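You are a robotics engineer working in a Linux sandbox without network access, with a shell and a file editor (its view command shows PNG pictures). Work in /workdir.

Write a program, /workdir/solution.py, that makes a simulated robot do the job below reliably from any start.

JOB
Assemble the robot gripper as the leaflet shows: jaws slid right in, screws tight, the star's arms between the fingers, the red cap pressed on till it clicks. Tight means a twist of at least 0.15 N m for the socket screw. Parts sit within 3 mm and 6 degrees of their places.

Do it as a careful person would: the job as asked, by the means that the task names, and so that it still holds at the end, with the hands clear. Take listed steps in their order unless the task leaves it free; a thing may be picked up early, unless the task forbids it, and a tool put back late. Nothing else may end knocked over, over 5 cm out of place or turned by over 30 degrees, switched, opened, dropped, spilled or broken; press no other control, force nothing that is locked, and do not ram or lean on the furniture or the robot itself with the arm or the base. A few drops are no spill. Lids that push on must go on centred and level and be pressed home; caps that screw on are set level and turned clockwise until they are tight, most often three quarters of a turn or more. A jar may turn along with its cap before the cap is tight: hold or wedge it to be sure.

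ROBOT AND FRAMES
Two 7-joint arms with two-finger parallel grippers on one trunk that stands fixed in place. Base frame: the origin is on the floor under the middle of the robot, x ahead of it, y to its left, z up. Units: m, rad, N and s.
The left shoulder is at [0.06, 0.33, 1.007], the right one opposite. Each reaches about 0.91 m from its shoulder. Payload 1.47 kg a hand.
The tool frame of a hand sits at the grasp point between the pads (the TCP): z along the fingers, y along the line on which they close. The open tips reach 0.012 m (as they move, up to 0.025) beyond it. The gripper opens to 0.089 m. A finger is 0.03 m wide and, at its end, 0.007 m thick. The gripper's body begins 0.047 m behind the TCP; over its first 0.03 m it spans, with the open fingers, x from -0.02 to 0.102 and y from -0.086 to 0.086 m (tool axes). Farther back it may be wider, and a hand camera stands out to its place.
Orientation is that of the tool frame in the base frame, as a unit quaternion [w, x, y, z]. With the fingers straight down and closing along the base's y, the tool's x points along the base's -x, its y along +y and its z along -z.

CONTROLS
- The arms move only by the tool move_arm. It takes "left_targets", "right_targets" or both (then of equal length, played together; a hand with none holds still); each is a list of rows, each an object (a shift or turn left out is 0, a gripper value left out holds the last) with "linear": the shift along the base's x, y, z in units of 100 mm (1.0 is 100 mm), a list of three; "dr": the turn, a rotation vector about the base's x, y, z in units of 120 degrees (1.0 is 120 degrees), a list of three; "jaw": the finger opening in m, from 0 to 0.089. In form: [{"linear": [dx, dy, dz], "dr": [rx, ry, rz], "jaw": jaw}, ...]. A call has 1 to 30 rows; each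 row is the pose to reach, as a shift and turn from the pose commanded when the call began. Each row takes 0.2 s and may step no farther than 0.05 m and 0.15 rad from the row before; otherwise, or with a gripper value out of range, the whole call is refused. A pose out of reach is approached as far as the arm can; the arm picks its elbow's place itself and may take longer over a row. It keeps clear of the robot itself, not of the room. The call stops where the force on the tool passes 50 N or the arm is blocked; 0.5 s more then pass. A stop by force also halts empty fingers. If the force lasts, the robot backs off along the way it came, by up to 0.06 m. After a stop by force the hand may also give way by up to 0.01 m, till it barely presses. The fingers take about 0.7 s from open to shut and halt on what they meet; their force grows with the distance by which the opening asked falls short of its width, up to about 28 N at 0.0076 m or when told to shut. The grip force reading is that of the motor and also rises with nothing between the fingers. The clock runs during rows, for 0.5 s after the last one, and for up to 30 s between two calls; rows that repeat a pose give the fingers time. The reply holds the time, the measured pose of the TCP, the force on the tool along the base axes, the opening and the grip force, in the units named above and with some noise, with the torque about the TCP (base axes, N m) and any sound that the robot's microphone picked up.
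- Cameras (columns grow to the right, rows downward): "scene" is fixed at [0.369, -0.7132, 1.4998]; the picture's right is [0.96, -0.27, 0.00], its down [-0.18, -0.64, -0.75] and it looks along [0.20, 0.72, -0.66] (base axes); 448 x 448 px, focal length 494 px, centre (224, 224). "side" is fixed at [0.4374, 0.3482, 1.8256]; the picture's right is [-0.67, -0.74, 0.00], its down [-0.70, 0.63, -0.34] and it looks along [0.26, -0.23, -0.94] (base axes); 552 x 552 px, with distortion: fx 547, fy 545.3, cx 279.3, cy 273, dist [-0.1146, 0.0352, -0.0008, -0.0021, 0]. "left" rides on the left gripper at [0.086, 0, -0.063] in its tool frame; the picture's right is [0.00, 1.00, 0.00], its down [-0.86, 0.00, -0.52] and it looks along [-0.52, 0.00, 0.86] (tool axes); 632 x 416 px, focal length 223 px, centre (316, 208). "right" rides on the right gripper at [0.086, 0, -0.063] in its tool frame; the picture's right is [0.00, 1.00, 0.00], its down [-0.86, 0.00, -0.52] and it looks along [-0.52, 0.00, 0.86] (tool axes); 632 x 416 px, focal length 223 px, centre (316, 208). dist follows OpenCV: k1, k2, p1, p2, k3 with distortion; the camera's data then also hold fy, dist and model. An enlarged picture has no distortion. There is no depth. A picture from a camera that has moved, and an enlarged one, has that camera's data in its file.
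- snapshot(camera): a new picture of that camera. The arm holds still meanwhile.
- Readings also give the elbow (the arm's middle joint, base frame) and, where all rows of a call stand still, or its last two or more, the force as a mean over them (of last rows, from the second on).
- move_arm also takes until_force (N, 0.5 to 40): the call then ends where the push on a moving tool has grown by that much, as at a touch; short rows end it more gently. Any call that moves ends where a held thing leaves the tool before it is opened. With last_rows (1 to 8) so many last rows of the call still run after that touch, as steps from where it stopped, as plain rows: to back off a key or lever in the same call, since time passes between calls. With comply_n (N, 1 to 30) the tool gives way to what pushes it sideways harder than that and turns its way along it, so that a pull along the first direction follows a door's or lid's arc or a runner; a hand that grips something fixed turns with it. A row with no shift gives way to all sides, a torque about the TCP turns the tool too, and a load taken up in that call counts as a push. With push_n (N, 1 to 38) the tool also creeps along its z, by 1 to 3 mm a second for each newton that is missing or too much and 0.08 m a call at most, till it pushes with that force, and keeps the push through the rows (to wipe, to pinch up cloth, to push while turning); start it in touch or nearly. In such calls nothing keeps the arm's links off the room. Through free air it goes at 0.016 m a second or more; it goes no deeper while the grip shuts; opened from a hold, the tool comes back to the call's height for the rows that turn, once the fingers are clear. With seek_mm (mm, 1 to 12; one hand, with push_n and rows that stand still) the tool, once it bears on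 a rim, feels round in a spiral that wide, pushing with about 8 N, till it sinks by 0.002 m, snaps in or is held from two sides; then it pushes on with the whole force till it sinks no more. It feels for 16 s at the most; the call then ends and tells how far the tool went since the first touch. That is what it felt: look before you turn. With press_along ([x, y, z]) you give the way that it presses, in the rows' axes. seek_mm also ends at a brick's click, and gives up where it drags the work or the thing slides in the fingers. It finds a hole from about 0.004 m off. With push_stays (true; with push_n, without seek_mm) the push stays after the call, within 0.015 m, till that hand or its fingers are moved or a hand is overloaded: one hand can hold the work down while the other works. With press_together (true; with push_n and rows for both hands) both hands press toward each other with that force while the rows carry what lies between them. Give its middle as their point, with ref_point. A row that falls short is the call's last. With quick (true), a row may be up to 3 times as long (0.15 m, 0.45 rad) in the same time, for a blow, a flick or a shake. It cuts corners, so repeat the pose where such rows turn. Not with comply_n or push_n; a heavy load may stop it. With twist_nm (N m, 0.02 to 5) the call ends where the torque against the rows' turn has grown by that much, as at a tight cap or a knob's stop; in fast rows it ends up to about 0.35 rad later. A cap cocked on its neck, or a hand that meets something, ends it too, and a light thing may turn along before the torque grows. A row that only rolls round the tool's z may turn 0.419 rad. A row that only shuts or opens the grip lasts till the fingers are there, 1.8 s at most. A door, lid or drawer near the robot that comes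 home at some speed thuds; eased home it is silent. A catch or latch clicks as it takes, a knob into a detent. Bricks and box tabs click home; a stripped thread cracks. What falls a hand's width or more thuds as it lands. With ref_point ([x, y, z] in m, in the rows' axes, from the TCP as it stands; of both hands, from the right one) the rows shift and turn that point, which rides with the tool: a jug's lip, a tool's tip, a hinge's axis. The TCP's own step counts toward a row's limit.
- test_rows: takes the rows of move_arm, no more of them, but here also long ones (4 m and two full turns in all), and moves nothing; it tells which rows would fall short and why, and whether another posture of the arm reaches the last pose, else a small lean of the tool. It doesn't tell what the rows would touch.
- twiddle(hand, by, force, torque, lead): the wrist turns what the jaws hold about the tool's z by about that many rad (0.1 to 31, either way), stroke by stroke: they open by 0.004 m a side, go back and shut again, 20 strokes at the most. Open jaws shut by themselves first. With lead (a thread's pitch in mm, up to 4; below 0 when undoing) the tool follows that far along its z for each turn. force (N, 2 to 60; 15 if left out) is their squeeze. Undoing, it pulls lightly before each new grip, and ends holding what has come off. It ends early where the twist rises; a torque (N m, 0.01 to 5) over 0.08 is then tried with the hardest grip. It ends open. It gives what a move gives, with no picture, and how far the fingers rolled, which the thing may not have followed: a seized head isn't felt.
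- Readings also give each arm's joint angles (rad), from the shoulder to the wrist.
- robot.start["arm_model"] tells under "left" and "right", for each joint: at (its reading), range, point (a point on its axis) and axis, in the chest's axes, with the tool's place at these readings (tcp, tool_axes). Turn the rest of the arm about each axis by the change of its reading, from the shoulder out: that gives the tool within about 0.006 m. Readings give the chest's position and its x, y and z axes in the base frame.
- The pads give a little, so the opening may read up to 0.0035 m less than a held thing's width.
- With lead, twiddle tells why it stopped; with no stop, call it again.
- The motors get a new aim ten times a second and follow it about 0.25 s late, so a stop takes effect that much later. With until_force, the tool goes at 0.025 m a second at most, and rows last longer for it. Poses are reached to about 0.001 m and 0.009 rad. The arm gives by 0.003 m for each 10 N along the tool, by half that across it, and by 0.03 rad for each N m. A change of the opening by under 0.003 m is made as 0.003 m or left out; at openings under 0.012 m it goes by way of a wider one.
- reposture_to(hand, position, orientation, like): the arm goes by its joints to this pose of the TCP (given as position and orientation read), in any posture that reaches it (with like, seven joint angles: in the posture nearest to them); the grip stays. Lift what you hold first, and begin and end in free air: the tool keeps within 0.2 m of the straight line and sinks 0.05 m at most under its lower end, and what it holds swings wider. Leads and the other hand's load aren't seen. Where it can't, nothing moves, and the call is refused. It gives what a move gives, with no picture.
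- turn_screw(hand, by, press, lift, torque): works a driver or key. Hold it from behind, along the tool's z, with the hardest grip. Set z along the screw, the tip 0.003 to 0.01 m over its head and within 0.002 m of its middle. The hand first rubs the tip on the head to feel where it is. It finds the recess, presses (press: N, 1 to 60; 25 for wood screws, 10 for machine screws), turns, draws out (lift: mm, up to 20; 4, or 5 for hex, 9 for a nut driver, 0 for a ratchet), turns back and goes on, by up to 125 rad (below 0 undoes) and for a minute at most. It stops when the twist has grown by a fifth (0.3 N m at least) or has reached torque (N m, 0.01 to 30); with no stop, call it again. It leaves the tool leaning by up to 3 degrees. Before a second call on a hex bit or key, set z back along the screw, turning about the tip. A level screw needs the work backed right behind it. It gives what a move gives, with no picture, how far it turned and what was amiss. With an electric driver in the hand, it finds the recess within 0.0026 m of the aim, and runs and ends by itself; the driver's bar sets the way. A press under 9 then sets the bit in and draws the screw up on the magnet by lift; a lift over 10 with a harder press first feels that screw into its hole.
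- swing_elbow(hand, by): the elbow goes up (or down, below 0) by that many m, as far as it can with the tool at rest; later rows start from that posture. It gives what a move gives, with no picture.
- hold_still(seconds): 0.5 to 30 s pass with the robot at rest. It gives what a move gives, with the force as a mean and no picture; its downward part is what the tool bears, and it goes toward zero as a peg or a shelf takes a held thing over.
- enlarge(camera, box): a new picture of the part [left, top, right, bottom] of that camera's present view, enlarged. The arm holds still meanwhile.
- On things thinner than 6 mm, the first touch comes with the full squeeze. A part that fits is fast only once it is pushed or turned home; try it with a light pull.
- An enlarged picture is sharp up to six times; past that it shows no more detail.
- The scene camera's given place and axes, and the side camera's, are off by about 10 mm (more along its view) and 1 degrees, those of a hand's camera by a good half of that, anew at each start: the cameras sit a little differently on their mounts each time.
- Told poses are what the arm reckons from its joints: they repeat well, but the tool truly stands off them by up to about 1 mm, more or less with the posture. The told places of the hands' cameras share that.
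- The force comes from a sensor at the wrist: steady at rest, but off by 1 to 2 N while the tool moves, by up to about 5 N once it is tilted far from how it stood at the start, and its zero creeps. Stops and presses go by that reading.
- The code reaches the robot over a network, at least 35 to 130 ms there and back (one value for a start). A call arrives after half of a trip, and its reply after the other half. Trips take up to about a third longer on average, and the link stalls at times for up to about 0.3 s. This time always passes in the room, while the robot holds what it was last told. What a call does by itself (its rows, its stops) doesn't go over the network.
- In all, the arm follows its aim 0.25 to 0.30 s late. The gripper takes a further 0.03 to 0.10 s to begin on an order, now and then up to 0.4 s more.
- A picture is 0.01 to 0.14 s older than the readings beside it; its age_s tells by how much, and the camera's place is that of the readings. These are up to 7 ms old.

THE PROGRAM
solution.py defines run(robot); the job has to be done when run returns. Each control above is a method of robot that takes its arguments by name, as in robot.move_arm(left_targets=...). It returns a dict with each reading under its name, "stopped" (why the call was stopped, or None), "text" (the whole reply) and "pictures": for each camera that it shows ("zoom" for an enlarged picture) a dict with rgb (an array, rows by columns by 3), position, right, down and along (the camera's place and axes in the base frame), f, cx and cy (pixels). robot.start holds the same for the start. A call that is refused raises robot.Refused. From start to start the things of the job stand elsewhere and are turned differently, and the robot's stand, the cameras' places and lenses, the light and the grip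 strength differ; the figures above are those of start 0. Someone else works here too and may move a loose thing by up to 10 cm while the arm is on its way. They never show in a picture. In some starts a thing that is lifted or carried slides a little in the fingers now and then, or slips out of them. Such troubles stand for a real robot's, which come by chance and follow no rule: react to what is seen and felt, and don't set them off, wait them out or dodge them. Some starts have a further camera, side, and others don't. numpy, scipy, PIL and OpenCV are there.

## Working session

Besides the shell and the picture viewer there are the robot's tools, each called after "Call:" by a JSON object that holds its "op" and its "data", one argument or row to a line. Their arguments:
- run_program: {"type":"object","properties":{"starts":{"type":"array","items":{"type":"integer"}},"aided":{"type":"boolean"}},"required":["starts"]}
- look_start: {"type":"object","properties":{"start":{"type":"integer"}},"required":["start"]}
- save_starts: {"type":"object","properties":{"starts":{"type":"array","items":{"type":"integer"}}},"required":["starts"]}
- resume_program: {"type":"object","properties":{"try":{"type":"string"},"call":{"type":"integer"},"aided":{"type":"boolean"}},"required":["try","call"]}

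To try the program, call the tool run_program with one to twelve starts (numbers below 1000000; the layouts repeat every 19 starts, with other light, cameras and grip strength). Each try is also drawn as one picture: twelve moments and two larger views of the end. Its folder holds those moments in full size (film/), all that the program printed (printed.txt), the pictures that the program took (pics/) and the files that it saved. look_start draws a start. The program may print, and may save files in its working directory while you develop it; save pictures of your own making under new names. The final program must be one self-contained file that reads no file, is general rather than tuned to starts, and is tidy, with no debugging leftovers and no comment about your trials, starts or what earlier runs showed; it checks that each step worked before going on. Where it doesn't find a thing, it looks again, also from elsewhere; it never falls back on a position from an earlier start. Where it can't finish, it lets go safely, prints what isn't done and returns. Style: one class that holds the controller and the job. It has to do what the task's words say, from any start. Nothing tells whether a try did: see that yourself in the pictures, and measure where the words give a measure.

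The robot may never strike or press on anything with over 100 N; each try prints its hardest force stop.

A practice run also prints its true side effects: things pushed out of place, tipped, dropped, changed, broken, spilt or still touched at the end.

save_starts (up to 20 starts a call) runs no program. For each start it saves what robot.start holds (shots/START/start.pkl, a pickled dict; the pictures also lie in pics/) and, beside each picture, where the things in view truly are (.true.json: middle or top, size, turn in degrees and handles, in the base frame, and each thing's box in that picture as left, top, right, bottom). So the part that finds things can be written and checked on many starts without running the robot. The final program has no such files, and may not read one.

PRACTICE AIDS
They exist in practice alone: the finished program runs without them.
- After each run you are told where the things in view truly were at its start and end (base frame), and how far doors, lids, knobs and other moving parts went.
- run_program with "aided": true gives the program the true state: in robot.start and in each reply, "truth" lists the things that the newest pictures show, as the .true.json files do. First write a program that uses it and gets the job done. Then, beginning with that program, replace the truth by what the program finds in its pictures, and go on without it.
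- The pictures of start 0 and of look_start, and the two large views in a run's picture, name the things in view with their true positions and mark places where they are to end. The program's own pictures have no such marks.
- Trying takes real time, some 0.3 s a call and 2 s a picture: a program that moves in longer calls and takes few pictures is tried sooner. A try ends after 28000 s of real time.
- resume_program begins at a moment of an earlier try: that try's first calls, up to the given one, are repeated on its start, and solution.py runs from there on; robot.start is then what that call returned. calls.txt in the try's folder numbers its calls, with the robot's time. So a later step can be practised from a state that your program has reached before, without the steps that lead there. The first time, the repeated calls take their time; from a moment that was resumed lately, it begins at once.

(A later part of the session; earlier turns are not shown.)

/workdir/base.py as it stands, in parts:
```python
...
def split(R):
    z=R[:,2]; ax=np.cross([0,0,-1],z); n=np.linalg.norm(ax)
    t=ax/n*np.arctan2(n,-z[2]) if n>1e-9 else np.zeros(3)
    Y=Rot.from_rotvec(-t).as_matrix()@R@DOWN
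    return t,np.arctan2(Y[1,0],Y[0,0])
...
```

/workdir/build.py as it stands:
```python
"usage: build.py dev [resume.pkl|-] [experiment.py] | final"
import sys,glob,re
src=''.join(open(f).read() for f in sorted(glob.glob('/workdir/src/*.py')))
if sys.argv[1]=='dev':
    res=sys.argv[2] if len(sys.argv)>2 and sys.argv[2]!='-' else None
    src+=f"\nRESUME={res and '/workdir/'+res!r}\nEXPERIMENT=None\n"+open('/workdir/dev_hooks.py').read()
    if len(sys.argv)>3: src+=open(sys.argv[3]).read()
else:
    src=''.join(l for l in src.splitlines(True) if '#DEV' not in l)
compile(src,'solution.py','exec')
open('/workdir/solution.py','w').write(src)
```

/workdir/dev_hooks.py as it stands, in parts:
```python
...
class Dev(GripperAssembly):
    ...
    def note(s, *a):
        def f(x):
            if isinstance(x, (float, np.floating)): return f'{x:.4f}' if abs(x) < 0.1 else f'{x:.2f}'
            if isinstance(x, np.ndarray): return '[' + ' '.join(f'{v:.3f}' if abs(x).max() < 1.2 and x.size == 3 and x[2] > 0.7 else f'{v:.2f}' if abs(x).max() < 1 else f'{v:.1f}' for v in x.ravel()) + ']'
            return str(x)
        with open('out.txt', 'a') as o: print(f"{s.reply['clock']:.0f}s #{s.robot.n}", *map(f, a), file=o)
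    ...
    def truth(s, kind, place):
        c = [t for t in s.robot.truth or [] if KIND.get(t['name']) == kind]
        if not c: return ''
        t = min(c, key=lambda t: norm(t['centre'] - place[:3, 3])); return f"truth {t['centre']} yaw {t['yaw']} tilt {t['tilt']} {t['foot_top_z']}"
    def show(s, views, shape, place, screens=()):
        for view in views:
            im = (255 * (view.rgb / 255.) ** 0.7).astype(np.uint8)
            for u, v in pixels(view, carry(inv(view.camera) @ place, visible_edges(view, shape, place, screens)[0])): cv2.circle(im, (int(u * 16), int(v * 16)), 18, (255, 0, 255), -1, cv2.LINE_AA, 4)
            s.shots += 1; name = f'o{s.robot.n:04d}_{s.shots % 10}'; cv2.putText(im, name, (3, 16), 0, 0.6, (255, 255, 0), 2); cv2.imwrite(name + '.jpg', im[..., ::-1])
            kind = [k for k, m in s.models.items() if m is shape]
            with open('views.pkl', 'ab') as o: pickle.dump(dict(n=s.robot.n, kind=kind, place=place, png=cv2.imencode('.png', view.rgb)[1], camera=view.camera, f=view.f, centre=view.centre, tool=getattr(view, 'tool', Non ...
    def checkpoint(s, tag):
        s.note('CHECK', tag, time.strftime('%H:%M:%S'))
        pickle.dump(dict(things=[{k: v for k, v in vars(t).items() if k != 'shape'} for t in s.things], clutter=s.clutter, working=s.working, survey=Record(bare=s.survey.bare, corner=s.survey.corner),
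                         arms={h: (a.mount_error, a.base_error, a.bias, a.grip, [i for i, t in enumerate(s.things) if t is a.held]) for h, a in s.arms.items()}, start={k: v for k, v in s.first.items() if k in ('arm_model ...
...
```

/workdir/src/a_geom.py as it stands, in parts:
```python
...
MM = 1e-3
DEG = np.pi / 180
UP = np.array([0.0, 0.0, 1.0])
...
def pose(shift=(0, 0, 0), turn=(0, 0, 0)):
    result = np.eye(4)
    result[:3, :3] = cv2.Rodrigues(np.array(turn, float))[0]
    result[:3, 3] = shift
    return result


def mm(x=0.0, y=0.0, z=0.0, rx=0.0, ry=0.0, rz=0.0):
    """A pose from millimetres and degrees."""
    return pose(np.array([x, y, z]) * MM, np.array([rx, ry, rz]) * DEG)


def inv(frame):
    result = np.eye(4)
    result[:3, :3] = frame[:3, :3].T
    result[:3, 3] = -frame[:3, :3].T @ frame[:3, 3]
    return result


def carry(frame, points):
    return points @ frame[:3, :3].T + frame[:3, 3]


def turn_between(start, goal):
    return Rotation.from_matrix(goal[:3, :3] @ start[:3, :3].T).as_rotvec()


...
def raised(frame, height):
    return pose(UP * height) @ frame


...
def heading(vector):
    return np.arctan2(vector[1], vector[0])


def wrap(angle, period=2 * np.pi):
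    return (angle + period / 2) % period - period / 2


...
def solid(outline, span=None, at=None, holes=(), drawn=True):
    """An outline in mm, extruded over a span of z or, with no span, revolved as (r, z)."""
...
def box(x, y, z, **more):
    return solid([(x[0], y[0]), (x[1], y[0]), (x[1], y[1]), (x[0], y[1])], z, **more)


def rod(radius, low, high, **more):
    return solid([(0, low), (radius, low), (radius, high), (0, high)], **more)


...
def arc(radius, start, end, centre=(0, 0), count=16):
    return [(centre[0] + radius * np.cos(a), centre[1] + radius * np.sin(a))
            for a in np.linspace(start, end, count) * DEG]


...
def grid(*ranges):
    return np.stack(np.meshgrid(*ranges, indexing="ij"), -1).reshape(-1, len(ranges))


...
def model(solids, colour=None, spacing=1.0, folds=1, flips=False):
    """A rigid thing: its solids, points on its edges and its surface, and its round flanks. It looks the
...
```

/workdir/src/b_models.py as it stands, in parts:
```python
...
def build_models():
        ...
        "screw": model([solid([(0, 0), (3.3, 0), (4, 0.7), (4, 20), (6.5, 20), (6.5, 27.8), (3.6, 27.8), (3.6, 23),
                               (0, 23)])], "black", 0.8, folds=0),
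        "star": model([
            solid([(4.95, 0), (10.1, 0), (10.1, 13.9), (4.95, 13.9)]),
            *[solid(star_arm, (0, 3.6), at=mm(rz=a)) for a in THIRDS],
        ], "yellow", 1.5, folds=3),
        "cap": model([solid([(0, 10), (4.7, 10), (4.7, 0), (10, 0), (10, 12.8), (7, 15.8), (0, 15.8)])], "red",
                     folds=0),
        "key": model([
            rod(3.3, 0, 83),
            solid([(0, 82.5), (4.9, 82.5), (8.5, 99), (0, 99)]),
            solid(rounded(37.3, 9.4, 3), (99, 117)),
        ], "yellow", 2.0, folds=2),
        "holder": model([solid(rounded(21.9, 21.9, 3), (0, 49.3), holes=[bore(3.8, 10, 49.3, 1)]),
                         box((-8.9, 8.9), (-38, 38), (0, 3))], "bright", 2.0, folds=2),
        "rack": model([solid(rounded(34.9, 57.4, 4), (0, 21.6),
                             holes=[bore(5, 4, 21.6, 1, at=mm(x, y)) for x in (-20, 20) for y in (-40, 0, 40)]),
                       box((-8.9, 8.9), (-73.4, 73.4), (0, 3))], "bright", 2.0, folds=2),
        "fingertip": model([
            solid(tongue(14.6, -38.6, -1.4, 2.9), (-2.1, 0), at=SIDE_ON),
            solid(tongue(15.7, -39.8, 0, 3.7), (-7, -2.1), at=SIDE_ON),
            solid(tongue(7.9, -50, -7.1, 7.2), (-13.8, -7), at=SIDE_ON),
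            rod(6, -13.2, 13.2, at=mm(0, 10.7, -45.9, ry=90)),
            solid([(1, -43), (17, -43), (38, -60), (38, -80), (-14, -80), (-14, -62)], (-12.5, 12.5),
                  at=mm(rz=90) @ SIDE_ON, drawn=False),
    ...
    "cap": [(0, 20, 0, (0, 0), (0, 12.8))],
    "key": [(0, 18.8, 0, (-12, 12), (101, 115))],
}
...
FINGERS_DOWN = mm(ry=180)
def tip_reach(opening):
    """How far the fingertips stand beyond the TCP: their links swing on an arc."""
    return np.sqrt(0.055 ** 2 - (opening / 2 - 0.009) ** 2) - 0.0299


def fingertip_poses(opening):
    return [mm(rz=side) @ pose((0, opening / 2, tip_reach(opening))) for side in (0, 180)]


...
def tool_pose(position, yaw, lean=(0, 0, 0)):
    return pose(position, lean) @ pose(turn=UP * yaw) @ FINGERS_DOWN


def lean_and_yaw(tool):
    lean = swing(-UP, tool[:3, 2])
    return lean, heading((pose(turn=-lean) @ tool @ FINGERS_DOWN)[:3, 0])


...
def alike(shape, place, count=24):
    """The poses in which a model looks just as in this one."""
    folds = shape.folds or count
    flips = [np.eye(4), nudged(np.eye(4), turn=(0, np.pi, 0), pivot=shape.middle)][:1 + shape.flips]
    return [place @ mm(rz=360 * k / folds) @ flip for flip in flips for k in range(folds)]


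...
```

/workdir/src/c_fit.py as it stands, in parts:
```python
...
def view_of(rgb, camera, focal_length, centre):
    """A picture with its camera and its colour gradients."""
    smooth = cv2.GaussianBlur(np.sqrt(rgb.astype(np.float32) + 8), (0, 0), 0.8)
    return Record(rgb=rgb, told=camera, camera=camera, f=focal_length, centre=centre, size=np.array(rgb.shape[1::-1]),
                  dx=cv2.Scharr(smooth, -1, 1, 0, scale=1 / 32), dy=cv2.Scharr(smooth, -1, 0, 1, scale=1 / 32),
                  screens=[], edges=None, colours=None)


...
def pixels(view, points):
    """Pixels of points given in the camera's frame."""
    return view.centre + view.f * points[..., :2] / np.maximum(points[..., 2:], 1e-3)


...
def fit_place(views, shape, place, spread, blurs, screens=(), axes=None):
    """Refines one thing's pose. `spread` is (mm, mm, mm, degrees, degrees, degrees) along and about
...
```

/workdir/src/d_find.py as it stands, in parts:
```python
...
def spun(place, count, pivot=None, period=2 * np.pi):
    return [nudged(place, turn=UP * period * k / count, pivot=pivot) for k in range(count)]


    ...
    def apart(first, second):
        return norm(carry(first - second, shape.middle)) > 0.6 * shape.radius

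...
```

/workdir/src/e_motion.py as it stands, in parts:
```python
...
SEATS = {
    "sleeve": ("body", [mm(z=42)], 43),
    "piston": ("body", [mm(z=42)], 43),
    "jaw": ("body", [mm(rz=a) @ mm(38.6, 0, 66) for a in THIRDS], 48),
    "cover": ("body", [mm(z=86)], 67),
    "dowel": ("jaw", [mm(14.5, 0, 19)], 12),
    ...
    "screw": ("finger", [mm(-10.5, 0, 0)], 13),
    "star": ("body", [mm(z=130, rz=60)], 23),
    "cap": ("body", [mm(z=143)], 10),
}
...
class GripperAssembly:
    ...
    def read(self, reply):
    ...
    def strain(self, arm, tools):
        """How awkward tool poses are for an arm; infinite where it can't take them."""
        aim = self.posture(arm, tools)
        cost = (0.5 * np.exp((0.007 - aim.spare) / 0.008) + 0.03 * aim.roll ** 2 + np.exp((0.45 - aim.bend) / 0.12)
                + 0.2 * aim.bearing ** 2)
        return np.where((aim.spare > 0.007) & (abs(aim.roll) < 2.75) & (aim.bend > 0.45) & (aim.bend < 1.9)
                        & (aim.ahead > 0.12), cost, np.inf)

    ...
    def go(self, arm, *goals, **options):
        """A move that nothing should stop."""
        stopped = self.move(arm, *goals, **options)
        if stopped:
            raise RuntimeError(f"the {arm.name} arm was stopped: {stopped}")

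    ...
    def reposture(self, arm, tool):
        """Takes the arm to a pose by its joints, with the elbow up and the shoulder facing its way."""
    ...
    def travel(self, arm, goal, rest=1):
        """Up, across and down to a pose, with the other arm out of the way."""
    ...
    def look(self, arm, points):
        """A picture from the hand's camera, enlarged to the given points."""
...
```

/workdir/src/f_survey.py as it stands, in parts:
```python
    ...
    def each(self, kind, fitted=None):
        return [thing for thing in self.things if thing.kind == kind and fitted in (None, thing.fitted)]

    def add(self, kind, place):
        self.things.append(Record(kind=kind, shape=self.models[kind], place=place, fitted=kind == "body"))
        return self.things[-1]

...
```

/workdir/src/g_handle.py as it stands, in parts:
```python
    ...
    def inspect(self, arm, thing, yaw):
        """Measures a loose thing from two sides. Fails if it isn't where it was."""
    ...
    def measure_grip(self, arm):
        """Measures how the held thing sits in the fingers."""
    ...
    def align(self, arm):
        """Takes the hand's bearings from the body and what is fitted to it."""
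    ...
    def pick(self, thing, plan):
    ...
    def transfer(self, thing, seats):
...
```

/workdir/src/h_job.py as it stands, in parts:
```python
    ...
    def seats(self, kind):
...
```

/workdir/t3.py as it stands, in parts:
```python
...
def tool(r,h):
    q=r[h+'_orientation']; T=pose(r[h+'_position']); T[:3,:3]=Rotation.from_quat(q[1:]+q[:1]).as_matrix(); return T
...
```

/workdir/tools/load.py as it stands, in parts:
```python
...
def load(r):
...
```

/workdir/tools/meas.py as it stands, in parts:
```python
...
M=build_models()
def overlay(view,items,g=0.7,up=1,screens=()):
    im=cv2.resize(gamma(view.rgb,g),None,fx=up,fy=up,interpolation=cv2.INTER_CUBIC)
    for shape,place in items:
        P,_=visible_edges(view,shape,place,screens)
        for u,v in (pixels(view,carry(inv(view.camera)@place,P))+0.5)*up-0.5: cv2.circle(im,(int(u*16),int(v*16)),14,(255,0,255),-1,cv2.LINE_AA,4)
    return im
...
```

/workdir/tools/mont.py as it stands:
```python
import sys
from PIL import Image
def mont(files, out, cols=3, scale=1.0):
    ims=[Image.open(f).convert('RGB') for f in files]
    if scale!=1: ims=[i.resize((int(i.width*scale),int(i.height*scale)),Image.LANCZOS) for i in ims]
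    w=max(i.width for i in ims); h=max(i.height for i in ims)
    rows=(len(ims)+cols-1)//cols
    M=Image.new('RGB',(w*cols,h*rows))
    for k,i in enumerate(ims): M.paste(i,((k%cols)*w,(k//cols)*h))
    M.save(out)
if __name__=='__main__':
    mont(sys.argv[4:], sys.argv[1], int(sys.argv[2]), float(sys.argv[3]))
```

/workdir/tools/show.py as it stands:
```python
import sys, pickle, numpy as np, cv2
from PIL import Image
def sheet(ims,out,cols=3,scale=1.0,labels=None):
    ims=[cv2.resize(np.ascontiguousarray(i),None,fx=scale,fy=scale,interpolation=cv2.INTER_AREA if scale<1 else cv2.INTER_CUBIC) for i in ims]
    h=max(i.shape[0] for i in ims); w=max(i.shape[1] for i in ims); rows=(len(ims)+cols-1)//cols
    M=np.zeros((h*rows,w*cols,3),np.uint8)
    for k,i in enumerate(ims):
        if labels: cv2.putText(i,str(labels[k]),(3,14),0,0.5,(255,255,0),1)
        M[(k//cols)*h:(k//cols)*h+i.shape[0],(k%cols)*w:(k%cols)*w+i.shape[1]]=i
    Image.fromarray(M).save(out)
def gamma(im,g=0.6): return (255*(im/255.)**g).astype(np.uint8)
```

```bash
cd /workdir && python3 - <<'E'
p='src/e_motion.py'; s=open(p).read()
s=s.replace('[mm(z=42)], 43)','[mm(z=40)], 45)').replace('mm(z=86)], 67','mm(z=85)], 66').replace('mm(z=130, rz=60)','mm(z=128, rz=60)').replace('mm(z=143)','mm(z=141)').replace('mm(38.6, 0, 66)','mm(38.5, 0, 66)')
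open(p,'w').write(s)
E
tail -32 runs/009_start13/out.txt | cut -c1-200; sed -n 1,400p runs/009_start13/replies.txt | tail -2 | cut -c1-1500
cat > e1.py <<'E'
def EXPERIMENT(j):
    for t in j.things:
        if t.kind in ('sleeve', 'piston'): t.place = raised(t.place, -2 * MM)
    B = j.body.place
    gone = min(j.each('finger'), key=lambda t: abs(wrap(heading((t.place - B)[:3, 3]) - 120 * DEG)))
    j.things = [t for t in j.things if t is not gone]
    rack = j.each('rack')[0].place[:3, 3]
    for y in (0.04, 0, -0.04): j.add('screw', pose(rack * (1, 1, 0) + (0.02, y, j.bench + 0.004)))
    arm = j.arms[j.working]; j.travel(arm, arm.park)
    for a in j.arms.values(): j.reposture(a, a.park)
    for k in range(2):
        j.transfer(j.each('screw', False)[0], j.seats('screw'))
        j.checkpoint('screw')
    arm = j.arms[j.working]
    for yaw in (2.5, 3.8):
        j.travel(arm, tool_pose(B[:3, 3] + UP * 0.2, yaw))
        j.show([j.look(arm, carry(B, grid([-0.05, 0.05], [-0.05, 0.05], [0.1, 0.13])))], j.models['piston'], j.each('piston')[0].place)
    j.checkpoint('key')
E
python3 build.py dev runs/009_start13/state_285.pkl e1.py
```

```text
459s #246 CHECK finger 02:33:03
459s #246   plan pass 0.0050 5048 1 1.59
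471s #251   inspect finger [-2.3 -0.0 -1.2] 0.53
471s #251   plan pass 0.0050 5048 1 1.46
471s #251   plan right 1.46 0.0280 0.11 22.00 False
477s #254   before [-0.14 0.13 0.07 0.00 0.00 0.01] 0.74
481s #256   closed 0.0241 0.0238 [-0.10 0.30 0.20] [-0.11 0.15 -0.11 -0.07 -0.42 0.16]
488s #260   grip [-0.8 0.1 1.0 0.1 -2.1 0.0] 0.16 0.0241
488s #261   align [0.09 0.68 -0.37] 0.70 [-0.1 0.0 -2.0]
491s #263   insert stopped in row 3 (right hand): the force on the tool changed by as much as was asked; the commanded pose now lies on the row's line, as far along as the tool got [0.7 -0.1 9.4 0.2 -
493s #266   seated [1.3 -0.2 0.3 0.0 0.0 -0.4] 0.73 truth [0.537, -0.189, 0.868] yaw -120.0 tilt 0 [0.837, 0.899]
493s #266 CHECK finger 02:33:32
493s #266   plan pass 0.0050 5048 1 0.80
500s #270   inspect finger [-1.4 0.6 0.6] 0.52
500s #270   plan pass 0.0050 5048 1 0.80
500s #270   plan right 0.80 0.0280 0.12 8.00 False
504s #273   before [0.06 0.04 0.32 0.04 -0.00 0.26] 0.45
508s #275   closed 0.0241 0.0238 [0.20 0.00 0.50] [0.67 0.66 -0.77 0.03 0.00 0.29]
514s #279   grip [-0.19 0.61 -0.02 -0.31 -0.08 0.21] 0.63 0.0241
514s #280   align [0.4 -0.2 1.5] 0.81 [-0.0 0.7 -3.5]
517s #282   insert None [-0.0 0.8 1.2 -0.2 0.1 0.3] [0.0 -0.4 5.6] 
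520s #285   seated [-0.33 0.64 0.51 0.00 0.00 0.14] 0.69 truth [0.604, -0.15, 0.868] yaw 0.0 tilt 0 [0.837, 0.899]
520s #285 CHECK screw 02:33:56
520s #285 Traceback (most recent call last):
  File "solution.py", line 1573, in run
    try: (EXPERIMENT or Dev.work)(j)
         ~~~~~~~~~~~~~~~~~~~~~~~~^^^
  File "solution.py", line 1516, in work
    self.transfer(self.each(kind, False)[0], self.seats(kind))
                  ~~~~~~~~~~~~~~~~~~~~~~^^^
IndexError: list index out of range

## 283 move_arm {'right_targets': 1} clock: 518.5 | left_position: [0.4194, 0.4788, 1.0614] | left_orientation: [0.0, 0.991, -0.001, 0.132] | left_ft_force: [0.0, 0.0, 0.6] | left_mean force: [-0.1, 0.04, 0.62] | left_torque: [0.0, -0.02, 0.0] | left_gripper_width: 0.0292 | left_gripper_force: 0.1 | left_joint angles: [-1.995, 1.278, 2.279, 2.222, -0.991, 1.656, 0.429] | left_elbow: [-0.0152, 0.593, 1.1239] | right_position: [0.6149, -0.1499, 0.8958] | right_orientation: [-0.001, 0.998, 0.002, -0.071] | right_ft_force: [0.3, -0.1, 0.2] | right_mean force: [0.27, -0.05, 0.33] | right_torque: [0.02, 0.05, 0.0] | right_gripper_width: 0.0292 | right_gripper_force: 0.0 | right_joint angles: [-2.059, -1.019, 1.824, 1.398, 0.955, 1.59, -0.208] | right_elbow: [0.2248, -0.1269, 1.149] | right joints allow a turn about the tool's z of: [3.316, -3.142] | chest position: [0.0001, 0.0, 1.007] | chest axes: [[1.0, 0.0, 0.0], [0.0, 1.0, 0.0], [0.0, 0.0, 1.0]]
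## 284 move_arm {'right_targets': 5} clock: 520.1 | left_position: [0.4194, 0.4788, 1.0614] | left_orientation: [0.0, 0.991, -0.001, 0.132] | left_ft_force: [-0.2, 0.0, 0.6] | left_torque: [-0.01, -0.04, 0.0] | left_gripper_width: 0.0292 | left_gripper_force: 0.1 | left_joint angles: [-1.995, 1.278, 2.279, 2.222, -0.991, 1.656, 0.429] | left_elbow: [-0.0152, 0.593, 1.1239] | right_position: [0.6142, -0.1502, 0.9357] | right_orientation: [-0.002, 0.998, 0.001, -0.071] | right_ft_force: [0.3, 0.0, 0.1] | right_torque: [0.01, 0.06, 0.0] | right_gripper_width: 0.0292 | right_gripper_force: 0.0 | right_joint angles: [-2.075, -0.976, 1.798, 1.333, 0.918, 1.662, -0.185] | right_elbow: [0.225, -0.1361, 1.162] | right joints allow a turn about the tool's z of: [3.316, -3.142] | chest position: [0.0001, 0.0, 1.007] | chest axes: [[1.0, 0.0, 0.0], [0.0, 1.0, 0.0], [0.0, 0.0, 1.0]]
```

Call:
{"op": "resume_program", "data": {
  "try": "009_start13",
  "call": 285,
  "aided": true
}}

```text
start 13: the program ran to its end; ended at 595 s after 46 calls; force stops 0; side effects: none; picture: runs/010_start13/film.png
truly, at the start (base frame, m): bronze guide sleeve middle [0.485, -0.026, 0.752], turned -166.0 degrees; piston middle [0.64, 0.213, 0.796], turned -175.0 degrees; blue chip cover middle [0.697, -0.29, 0.748], turned -131.0 degrees; black base jaw middle [0.561, -0.039, 0.755], turned -2.0 degrees; dowel pin middle [0.522, -0.462, 0.751], turned -138.0 degrees; aluminium finger middle [0.492, 0.039, 0.771], turned -16.0 degrees; black base jaw middle [0.398, 0.008, 0.755], turned 99.0 degrees; dowel pin middle [0.524, -0.38, 0.751], turned 117.0 degrees; aluminium finger middle [0.644, 0.116, 0.771], turned 153.0 degrees; black base jaw middle [0.457,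 0.166, 0.755], turned -156.0 degrees; dowel pin middle [0.344, -0.442, 0.751], turned 99.0 degrees; aluminium finger middle [0.539, 0.178, 0.771], turned -33.0 degrees; brass pusher star middle [0.53, -0.522, 0.747], turned -77.0 degrees; socket screw middle [0.465, -0.355, 0.758], turned -90.0 degrees; socket screw middle [0.465, -0.395, 0.758], turned -90.0 degrees; socket screw middle [0.465, -0.435, 0.758], turned -90.0 degrees
truly, at the end (base frame, m): bronze guide sleeve middle [0.56, -0.15, 0.792], turned 169.0 degrees; piston middle [0.56, -0.15, 0.835], turned -154.0 degrees; blue chip cover middle [0.56, -0.15, 0.832], turned -138.0 degrees; black base jaw middle [0.599, -0.15, 0.821], turned 0.0 degrees; dowel pin middle [0.613, -0.15, 0.836], turned -76.0 degrees; aluminium finger middle [0.604, -0.15, 0.868], turned 0.0 degrees; black base jaw middle [0.541, -0.116, 0.821], turned 120.0 degrees; dowel pin middle [0.534, -0.104, 0.836], turned 146.0 degrees; aluminium finger middle [0.438, -0.036, 0.752], turned -18.0 degrees; black base jaw middle [0.541, -0.184, 0.821], turned -121.0 degrees; dowel pin middle [0.534, -0.196, 0.836], turned 63.0 degrees; aluminium finger middle [0.538, -0.189, 0.868], turned -122.0 degrees; brass pusher star middle [0.53, -0.522, 0.747], turned -77.0 degrees; socket screw middle [0.543, -0.179, 0.85], turned -33.0 degrees; socket screw middle [0.594, -0.15, 0.85], turned -83.0 degrees; socket screw middle [0.465, -0.435, 0.758], turned -90.0 degrees
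```

```bash
cd /workdir; cut -c1-220 runs/010_start13/out.txt; ls runs/010_start13; python3 tools/mont.py v/a.png 3 0.7 $(ls runs/010_start13/o0*.jpg | sed -n '3,6p;13,14p')
```

```text
532s #289   plan pass 0.0050 714 3 2.81
539s #293   inspect screw [0.10 -0.12 -0.26] 0.75
539s #293   plan pass 0.0050 714 4 2.88
539s #293   plan right 2.88 0.0080 1.37 0.0000 False
546s #296   before [-0.39 0.38 -0.26 -0.00 -0.00 0.00] 0.66
548s #298   closed 0.0133 0.0130 [0.20 0.10 0.40] [-0.38 0.87 0.01 0.00 0.23 -0.00]
555s #302   grip [-0.1 0.6 0.0 0.6 1.3 -0.4] 0.74 0.0133
555s #303   align [-0.62 0.42 -0.27] 0.79 [0.3 0.5 -2.0]
558s #305   insert None [-0.1 0.1 -1.0 0.3 -0.2 -0.2] [-1.5 -1.0 3.8] 
561s #308   seated [-0.15 0.50 -0.69 0.00 0.00 -0.00] 0.62 truth [0.543, -0.179, 0.85] yaw -33.0 tilt 0 [0.836, 0.864]
561s #308 CHECK screw 02:45:55
561s #308   plan pass 0.0050 714 3 2.86
569s #312   inspect screw [-0.46 0.01 -0.91] 0.80
569s #312   plan pass 0.0050 714 2 3.20
569s #312   plan right 3.20 0.0065 1.82 0.0000 False
574s #315   before [-0.58 -0.16 -0.29 0.00 0.00 -0.00] 0.72
576s #317   closed 0.0129 0.0130 [0.20 0.00 0.60] [0.43 -0.24 -0.61 -0.10 0.24 0.26]
582s #321   grip [-0.01 -0.07 -0.05 0.01 0.21 -0.03] 0.54 0.0129
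582s #322   align [0.07 0.26 -0.05] 0.79 [-0.3 0.9 -2.3]
586s #324   insert None [0.12 0.17 -0.95 0.22 -0.20 -0.31] [-0.9 0.1 2.0] 
588s #327   seated [0.00 0.00 0.00 0.00 0.00 0.00] 0.0000 truth [0.594, -0.15, 0.85] yaw -83.0 tilt 0 [0.836, 0.864]
588s #327 CHECK screw 02:46:34
595s #331 CHECK key 02:46:40
calls.txt
film
film.png
o0293_1.jpg
o0293_2.jpg
o0296_3.jpg
o0302_4.jpg
o0303_5.jpg
o0308_6.jpg
o0312_7.jpg
o0312_8.jpg
o0315_9.jpg
o0321_0.jpg
o0322_1.jpg
o0327_2.jpg
o0329_3.jpg
o0331_4.jpg
out.txt
pics
printed.txt
replies.txt
solution.py
state_308.pkl
state_327.pkl
state_331.pkl
views.pkl
```

View /workdir/v/a.png

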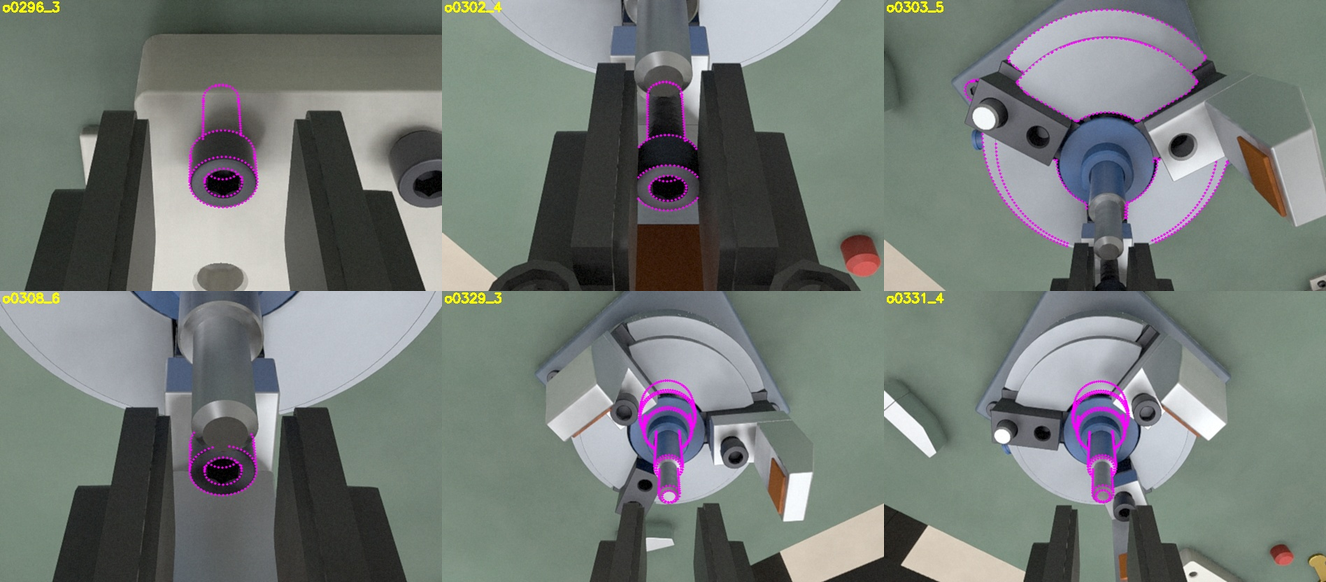

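```bash
cd /workdir && cat > e1.py <<'E'
def EXPERIMENT(j):
    B = j.body.place; arm = j.arms['right']; key = j.each('key')[0]
    grasp = Record(tool=mm(z=117 - 26) @ FINGERS_DOWN @ pose(-UP * tip_reach(0.019)), width=0.0188, depth=0.026)
    start = min(alike(key.shape, key.place), key=lambda p: j.strain(arm, p @ grasp.tool))
    j.inspect(arm, key, lean_and_yaw(start @ grasp.tool)[1])
    start = min(alike(key.shape, key.place), key=lambda p: j.strain(arm, p @ grasp.tool))
    j.note('key', start[:3, 3], j.each('holder')[0].place[:3, 3])
    j.pick(key, Record(arm=arm, grasp=grasp, gap=0.006, start=start))
    j.note('weight', arm.force, arm.torque)
    screw = j.each('screw', True)[0]
    def over(h):
        tip = screw.place[:3, 3] + UP * (0.0278 + h)
        return tool_pose(tip, 3.3) @ pose(-arm.grip[:3, 3])
    j.travel(arm, over(0.02))
    j.measure_grip(arm); j.align(arm)
    j.show([j.look(arm, screw.place[:3, 3] + grid([-0.012, 0.012], [-0.012, 0.012], [0.02, 0.06]))], key.shape, arm.tool @ arm.grip)
    L = j.arms['left']
    j.go(L, tool_pose(B[:3, 3] + (-0.03, 0.3, 0.25), np.pi / 2, (0.0, 0, 0)))
    j.go(L, tool_pose(B[:3, 3] + (-0.03, 0.22, 0.17), np.pi / 2, (-0.9, 0, 0)), rest=1)
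    def spy(): j.show([j.look(L, screw.place[:3, 3] + grid([-0.012, 0.012], [-0.012, 0.012], [0.0, 0.15]))], key.shape, arm.tool @ arm.grip)
    spy()
    j.checkpoint('over')
    j.go(arm, over(0.006), step=0.005, until_force=3)
    for k in range(3):
        r = j.read(j.robot.turn_screw(hand='right', by=60, press=10, lift=5, torque=0.3))
        j.note('turn', r['stopped'], [l for l in r['text'].split('\n') if not l.startswith(('left', 'chest'))], j.apart(np.eye(4), screw.place, arm.tool @ arm.grip), [k for k in r if not k.startswith(('left', 'right'))])
        spy(); j.note(j.truth('screw', screw.place))
        if r['stopped']: break
    j.checkpoint('turned')
E
python3 build.py dev runs/010_start13/state_331.pkl e1.py; tail -3 runs/010_start13/calls.txt | cut -c1-200
```

```text
329 591.2 s enlarge
330 594.9 s move_arm
331 595.0 s enlarge
```

Call:
{"op": "resume_program", "data": {
  "try": "010_start13",
  "call": 331,
  "aided": true
}}

```text
start 13: the program ran to its end; ended at 783 s after 26 calls; force stops 0; side effects: gripper key is still touched; picture: runs/011_start13/film.png
truly, at the start (base frame, m): bronze guide sleeve middle [0.485, -0.026, 0.752], turned -166.0 degrees; piston middle [0.64, 0.213, 0.796], turned -175.0 degrees; blue chip cover middle [0.697, -0.29, 0.748], turned -131.0 degrees; black base jaw middle [0.561, -0.039, 0.755], turned -2.0 degrees; dowel pin middle [0.522, -0.462, 0.751], turned -138.0 degrees; aluminium finger middle [0.492, 0.039, 0.771], turned -16.0 degrees; black base jaw middle [0.398, 0.008, 0.755], turned 99.0 degrees; dowel pin middle [0.524, -0.38, 0.751], turned 117.0 degrees; aluminium finger middle [0.644, 0.116, 0.771], turned 153.0 degrees; black base jaw middle [0.457,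 0.166, 0.755], turned -156.0 degrees; dowel pin middle [0.344, -0.442, 0.751], turned 99.0 degrees; aluminium finger middle [0.539, 0.178, 0.771], turned -33.0 degrees; brass pusher star middle [0.53, -0.522, 0.747], turned -77.0 degrees; socket screw middle [0.465, -0.355, 0.758], turned -90.0 degrees; socket screw middle [0.465, -0.395, 0.758], turned -90.0 degrees; socket screw middle [0.465, -0.435, 0.758], turned -90.0 degrees
truly, at the end (base frame, m): piston middle [0.56, -0.15, 0.835], turned -154.0 degrees; blue chip cover middle [0.56, -0.15, 0.832], turned -138.0 degrees; black base jaw middle [0.599, -0.15, 0.821], turned 0.0 degrees; aluminium finger middle [0.604, -0.149, 0.868], turned 0.0 degrees; black base jaw middle [0.541, -0.116, 0.821], turned 120.0 degrees; dowel pin middle [0.534, -0.104, 0.836], turned 146.0 degrees; aluminium finger middle [0.438, -0.036, 0.752], turned -18.0 degrees; black base jaw middle [0.539, -0.187, 0.821], turned -118.0 degrees; aluminium finger middle [0.536, -0.191, 0.868], turned -119.0 degrees; brass pusher star middle [0.53, -0.522, 0.747], turned -77.0 degrees; socket screw middle [0.541, -0.182, 0.844], turned 47.0 degrees; socket screw middle [0.594, -0.15, 0.85], turned -82.0 degrees; socket screw middle [0.465, -0.435, 0.758], turned -90.0 degrees; red retaining cap middle [0.539, -0.426, 0.748], turned -72.0 degrees; tee handle hex key middle [0.541, -0.182, 0.915], turned -75.0 degrees; leaflet middle [0.891, -0.177, 0.873], turned -89.0 degrees
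```

```bash
cd /workdir; cut -c1-1400 runs/011_start13/out.txt; ls runs/011_start13 | tr '\n' ' '; python3 tools/mont.py v/a.png 3 0.7 $(ls runs/011_start13/o0*.jpg | sed -n '1p;3,4p;6,12p')
```

```text
605s #336   inspect key [0.05 0.07 -0.91] 0.51
605s #336 key [0.665 -0.425 0.749] [0.666 -0.425 0.740]
609s #339   before [0.06 -0.17 -0.17 -0.00 -0.00 -0.06] 0.58
612s #341   closed 0.0201 0.0188 [0.10 -0.20 0.50] [0.40 0.22 -0.41 -0.08 0.24 0.05]
616s #343 weight [0.00 -0.20 -0.30] [0.04 0.02 0.00]
620s #345   grip [0.40 -0.04 -0.07 0.11 0.22 0.23] 0.49 0.0201
620s #346   align [-0.34 -0.34 0.31] 0.79 [-0.2 1.2 -2.3]
626s #350 CHECK over 02:49:35
687s #352 turn None ['clock: 687.3', 'right_position: [0.5395, -0.1809, 0.9887]', 'right_orientation: [-0.001, -0.5, 0.866, -0.002]', 'right_ft_force: [0.2, -0.2, -0.5]', 'right_torque: [0.03, 0.05, 0.0]', 'right_gripper_width: 0.0201', 'right_gripper_force: 28.1', 'right_joint angles: [0.162, 0.094, 0.148, 1.866, -0.021, 1.182, 2.41]', 'right_elbow: [0.1371, -0.31, 1.2938]', 'turned: 5.969'] [-3.5 -1.4 35.7 -0.3 0.5 179.9] ['stopped', 'text', 'clock', 'chest position', 'chest axes', 'turned', 'truth', 'pictures']
687s #353 truth [0.542, -0.18, 0.848] yaw 150.0 tilt 0 [0.834, 0.862]
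742s #354 turn None ['clock: 741.5', 'right_position: [0.54, -0.1833, 0.9846]', 'right_orientation: [-0.005, -0.616, 0.787, -0.002]', 'right_ft_force: [0.0, -0.5, -0.8]', 'right_torque: [0.08, 0.03, 0.0]', 'right_gripper_width: 0.0201', 'right_gripper_force: 28.2', 'right_joint angles: [0.258, 0.101, 0.044, 1.866, -0.014, 1.182, 2.121]', 'right_elbow: [0.139, -0.3072, 1.2929]', 'turned: 16.947'] [-3.7 -4.2 31.6 -0.3 -0.8 -164.0] ['stopped', 'text', 'clock', 'chest position', 'chest axes', 'turned', 'truth', 'pictures']
742s #355 truth [0.541, -0.182, 0.845] yaw -81.0 tilt 0 [0.831, 0.859]
783s #356 turn the twist has grown ['clock: 782.7', 'right_position: [0.541, -0.1822, 0.9774]', 'right_orientation: [0.001, 0.794, -0.608, 0.008]', 'right_ft_force: [0.5, -0.6, 1.0]', 'right_torque: [0.09, 0.11, 0.0]', 'right_gripper_width: 0.0201', 'right_gripper_force: 27.6', 'right_joint angles: [0.258, 0.098, 0.049, 1.895, -0.021, 1.14, 1.621]', 'right_elbow: [0.138, -0.307, 1.2932]', 'turned: 4.66', 'stopped: the twist has grown'] [-1.0 -3.1 24.4 0.7 -1.1 -135.0] ['stopped', 'text', 'clock', 'chest position', 'chest axes', 'turned', 'truth', 'pictures']
783s #357 truth [0.541, -0.182, 0.844] yaw 47.0 tilt 0 [0.83, 0.858]
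783s #357 CHECK turned 02:53:56
calls.txt film film.png o0336_1.jpg o0336_2.jpg o0339_3.jpg o0345_4.jpg o0346_5.jpg o0347_6.jpg o0350_7.jpg o0353_8.jpg o0355_9.jpg o0357_0.jpg out.txt pics printed.txt replies.txt solution.py state_350.pkl state_357.pkl views.pkl 
```

View /workdir/v/a.png

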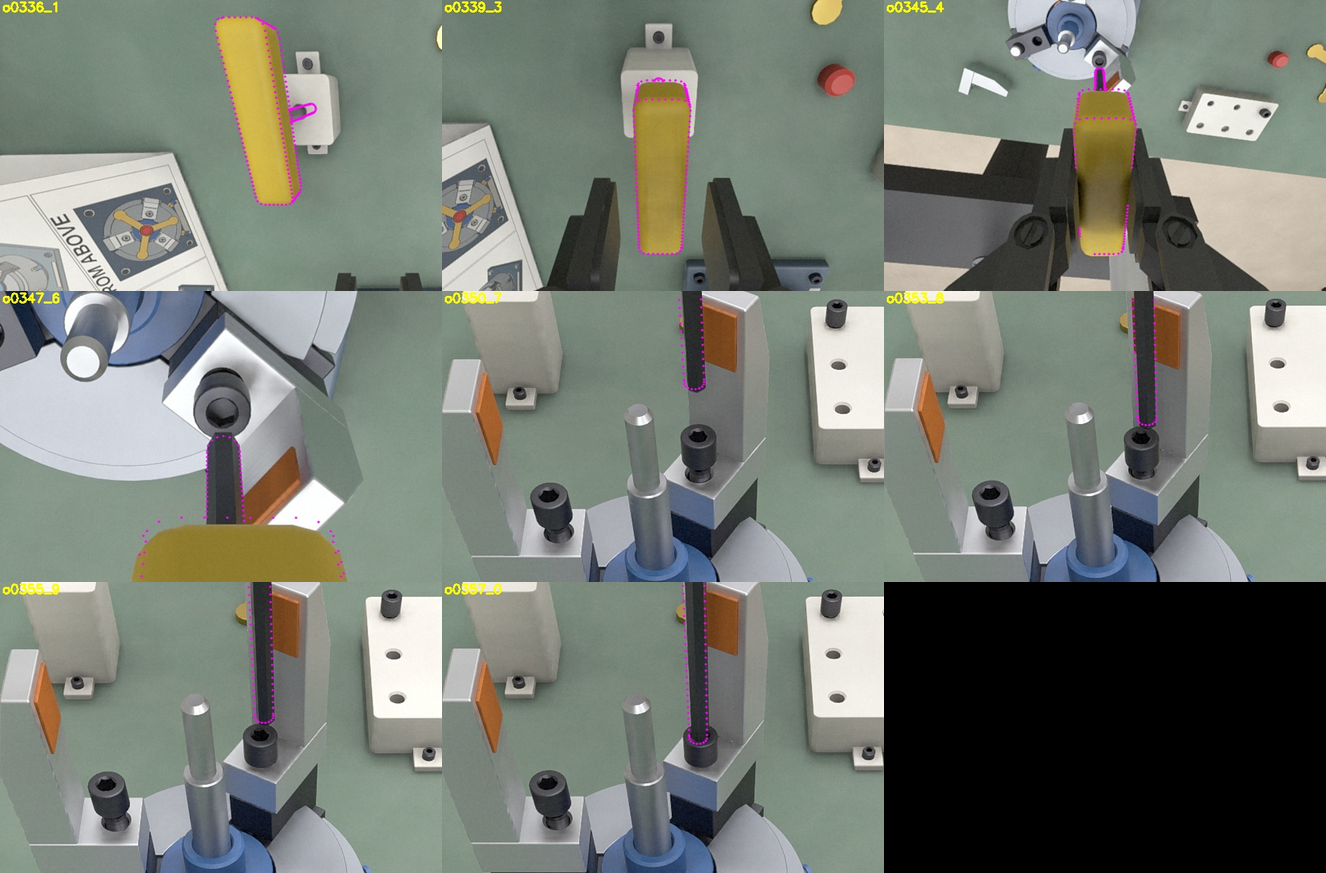

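```bash
cd /workdir && cat > tools/views.py <<'E'
exec(open('tools/meas.py').read())
def load_views(run):
    out=[]; f=open(f'runs/{run}/views.pkl','rb')
    while True:
        try: d=pickle.load(f)
        except EOFError: return out
        v=view_of(cv2.imdecode(d['png'],1),d['camera'],d['f'],d['centre']); vars(v).update(n=d['n'],kind=d['kind'],place=d['place'],tool=d['tool'],opening=d['opening'],things=d['things'])
        v.screens=[(M['fingertip'],v.tool@p) for p in fingertip_poses(v.opening)]; out.append(v)
def crop(v,im,point,half,size=440):
    l=carry(inv(v.camera),point); u,w=pixels(v,l); h=half*v.f/l[2]; k=im.shape[0]/v.rgb.shape[0]
    s=size/(2*h*k); return cv2.warpAffine(im,np.array([[s,0,size/2-s*((u+.5)*k-.5)],[0,s,size/2-s*((w+.5)*k-.5)]]),(size,size),flags=cv2.INTER_CUBIC)
E
python3 - <<'E'
exec(open('tools/views.py').read())
V={v.n:v for v in load_views('011_start13')}; W=load_views('010_start13')
ims=[]
for n,h in((347,0.012),(350,0.012),(353,0.012)):
    v=V[n]; ims.append(crop(v,gamma(v.rgb,.55),v.place[:3,3]-UP*(0.006 if n!=350 else 0),h))
v=[w for w in W if w.n==296][0]; ims.append(crop(v,gamma(v.rgb,.5),carry(v.place,UP*0.027),0.008))
v=load_views('011_start13')[0]; ims.append(crop(v,gamma(v.rgb,.9),carry(v.place,UP*0.1),0.045))
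v=load_views('011_start13')[1]; ims.append(crop(v,gamma(v.rgb,.9),carry(v.place,UP*0.1),0.045))
sheet(ims,'v/a.png',3)
s=pickle.load(open('shots/13/start.pkl','rb')); print(s['arm_model']['right']['range'])
E
```

```text
[[-3.05433, 3.05433], [-2.02458, 2.05949], [-3.05433, 3.05433], [-0.05236, 3.15905], [-3.05433, 3.05433], [-1.65806, 3.10669], [-3.05433, 3.05433]]
```

View /workdir/v/a.png

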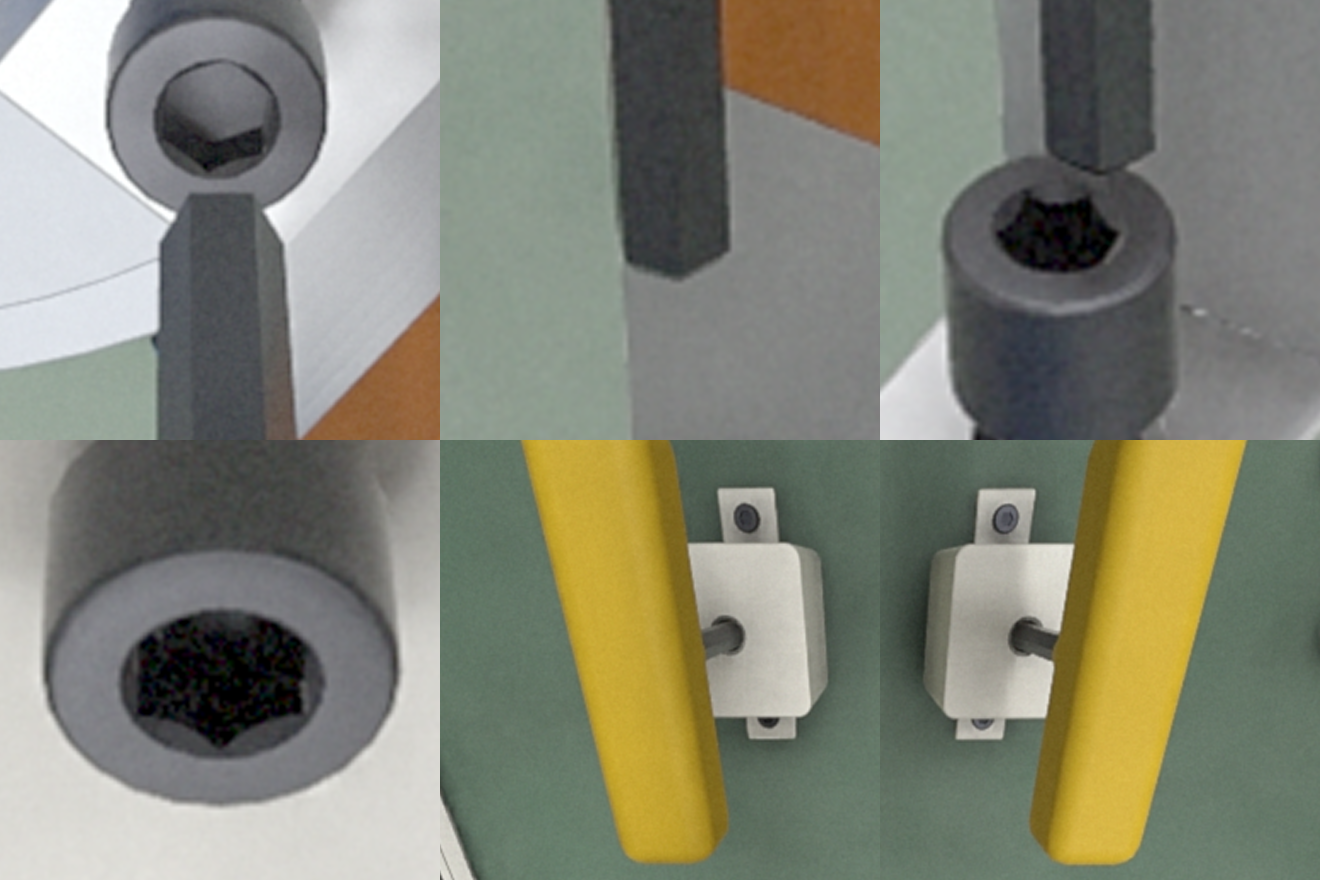

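```bash
cd /workdir && python3 - <<'E'
p='src/b_models.py'; s=open(p).read()
old=s[s.index('        "key": model('):s.index('        "holder"')]
new='''        "key": model([
            solid(arc(3.4, 30, 330, count=6), (0, 83)),
            solid([(0, 82.5), (4.9, 82.5), (8.5, 99), (0, 99)]),
            box((-37.3, 37.3), (-9.4, 9.4), (99, 117)),
        ], "yellow", 1.5, folds=2),
        "tip": model([solid(arc(3.4, 30, 330, count=6), (0, 12)), rod(3.5, 11, 30, drawn=False)], spacing=0.3),
        "socket": model([solid([(0, 0), (4, 0), (4, 20), (6.5, 20), (6.5, 27.8), (0, 27.8)],
                               holes=[solid(arc(3.55, 30, 330, count=6), (23, 27.8))])], spacing=0.4),
'''
s=s.replace(old,new).replace('"key": [(0, 18.8,','"key": [(0, 20,'); open(p,'w').write(s)
E
python3 - <<'E'
exec(open('tools/views.py').read())
V={v.n:v for v in load_views('011_start13')}; W=load_views('010_start13')
ims=[]
for n in (347,350,353,355):
    v=V[n]; p,m=fit_place([v],M['tip'],v.place,(1,1,0.01 if n==347 else 1,0,0,1),(1,.5,.25,.12)); print(n,'tip',(p-v.place)[:3,3]/MM,turn_between(v.place,p)/DEG,m)
    s=[t[1] for t in v.things if t[0]=='screw'][0]
    s,m=fit_place([v],M['screw'],s,(2,2,2*(n>350),0,0,0),(1.5,.7,.3,.15),[(M['key'],p)])
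    F=[fit_place([v],M['socket'],q,(0,0,0,0,0,15),(.3,.15,.1),[(M['key'],p)]) for q in spun(s,4,period=60*DEG)]; print('  screw',s[:3,3],m,[(round(heading(q[:3,0])/DEG%60,1),round(m,3)) for q,m in F])
    q=max(F,key=lambda f:f[1])[0]
    ims.append(crop(v,overlay(v,[(M['tip'],p),(M['socket'],q)],.55,3),v.place[:3,3]-UP*(0.006),0.012))
for v in W:
    if v.n in (296,315,308,302):
        F=[fit_place([v],M['socket'],q,(0,0,0,0,0,15),(.3,.15,.1)) for q in spun(v.place,4,period=60*DEG)]; print(v.n,[(round(heading(q[:3,0])/DEG%60,1),round(m,3)) for q,m in F])
sheet(ims,'v/a.png',4,0.8)
E
```

```text
347 tip [ 1.1077  0.181  -0.0001] [ 0.   -0.    0.11] 0.7934936809043258
  screw [ 0.5436 -0.1795  0.8357] 0.6213639276626861 [(np.float64(4.0), np.float64(0.524)), (np.float64(29.3), np.float64(0.586)), (np.float64(30.2), np.float64(0.587)), (np.float64(30.6), np.float64(0.583))]
350 tip [-0.6924  0.2685 -0.7363] [ 0.      0.     -0.5733] 0.7034729320941391
  screw [ 0.5434 -0.1812  0.8357] 0.22790473163354158 [(np.float64(9.7), np.float64(0.24)), (np.float64(22.8), np.float64(0.233)), (np.float64(20.1), np.float64(0.229)), (np.float64(36.1), np.float64(0.226))]
353 tip [-0.1521  0.5689 -1.0317] [-0.      0.      0.4691] 0.8444524236314636
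  screw [ 0.5424 -0.1808  0.8368] 0.42394605265536206 [(np.float64(50.4), np.float64(0.44)), (np.float64(24.0), np.float64(0.47)), (np.float64(38.8), np.float64(0.469)), (np.float64(33.8), np.float64(0.465))]
355 tip [-0.4851  0.3834 -0.6742] [-0.     -0.      0.0391] 0.8021373301259316
  screw [ 0.5414 -0.1808  0.8346] 0.44848570173823993 [(np.float64(49.3), np.float64(0.471)), (np.float64(4.1), np.float64(0.47)), (np.float64(41.1), np.float64(0.484)), (np.float64(56.3), np.float64(0.481))]
296 [(np.float64(17.0), np.float64(0.508)), (np.float64(31.5), np.float64(0.543)), (np.float64(28.1), np.float64(0.543)), (np.float64(32.1), np.float64(0.541))]
302 [(np.float64(8.1), np.float64(0.616)), (np.float64(24.1), np.float64(0.643)), (np.float64(24.0), np.float64(0.649)), (np.float64(26.7), np.float64(0.645))]
308 [(np.float64(17.0), np.float64(0.468)), (np.float64(27.1), np.float64(0.498)), (np.float64(27.9), np.float64(0.497)), (np.float64(29.2), np.float64(0.498))]
315 [(np.float64(33.8), np.float64(0.571)), (np.float64(25.9), np.float64(0.56)), (np.float64(27.3), np.float64(0.577)), (np.float64(31.8), np.float64(0.576))]
```

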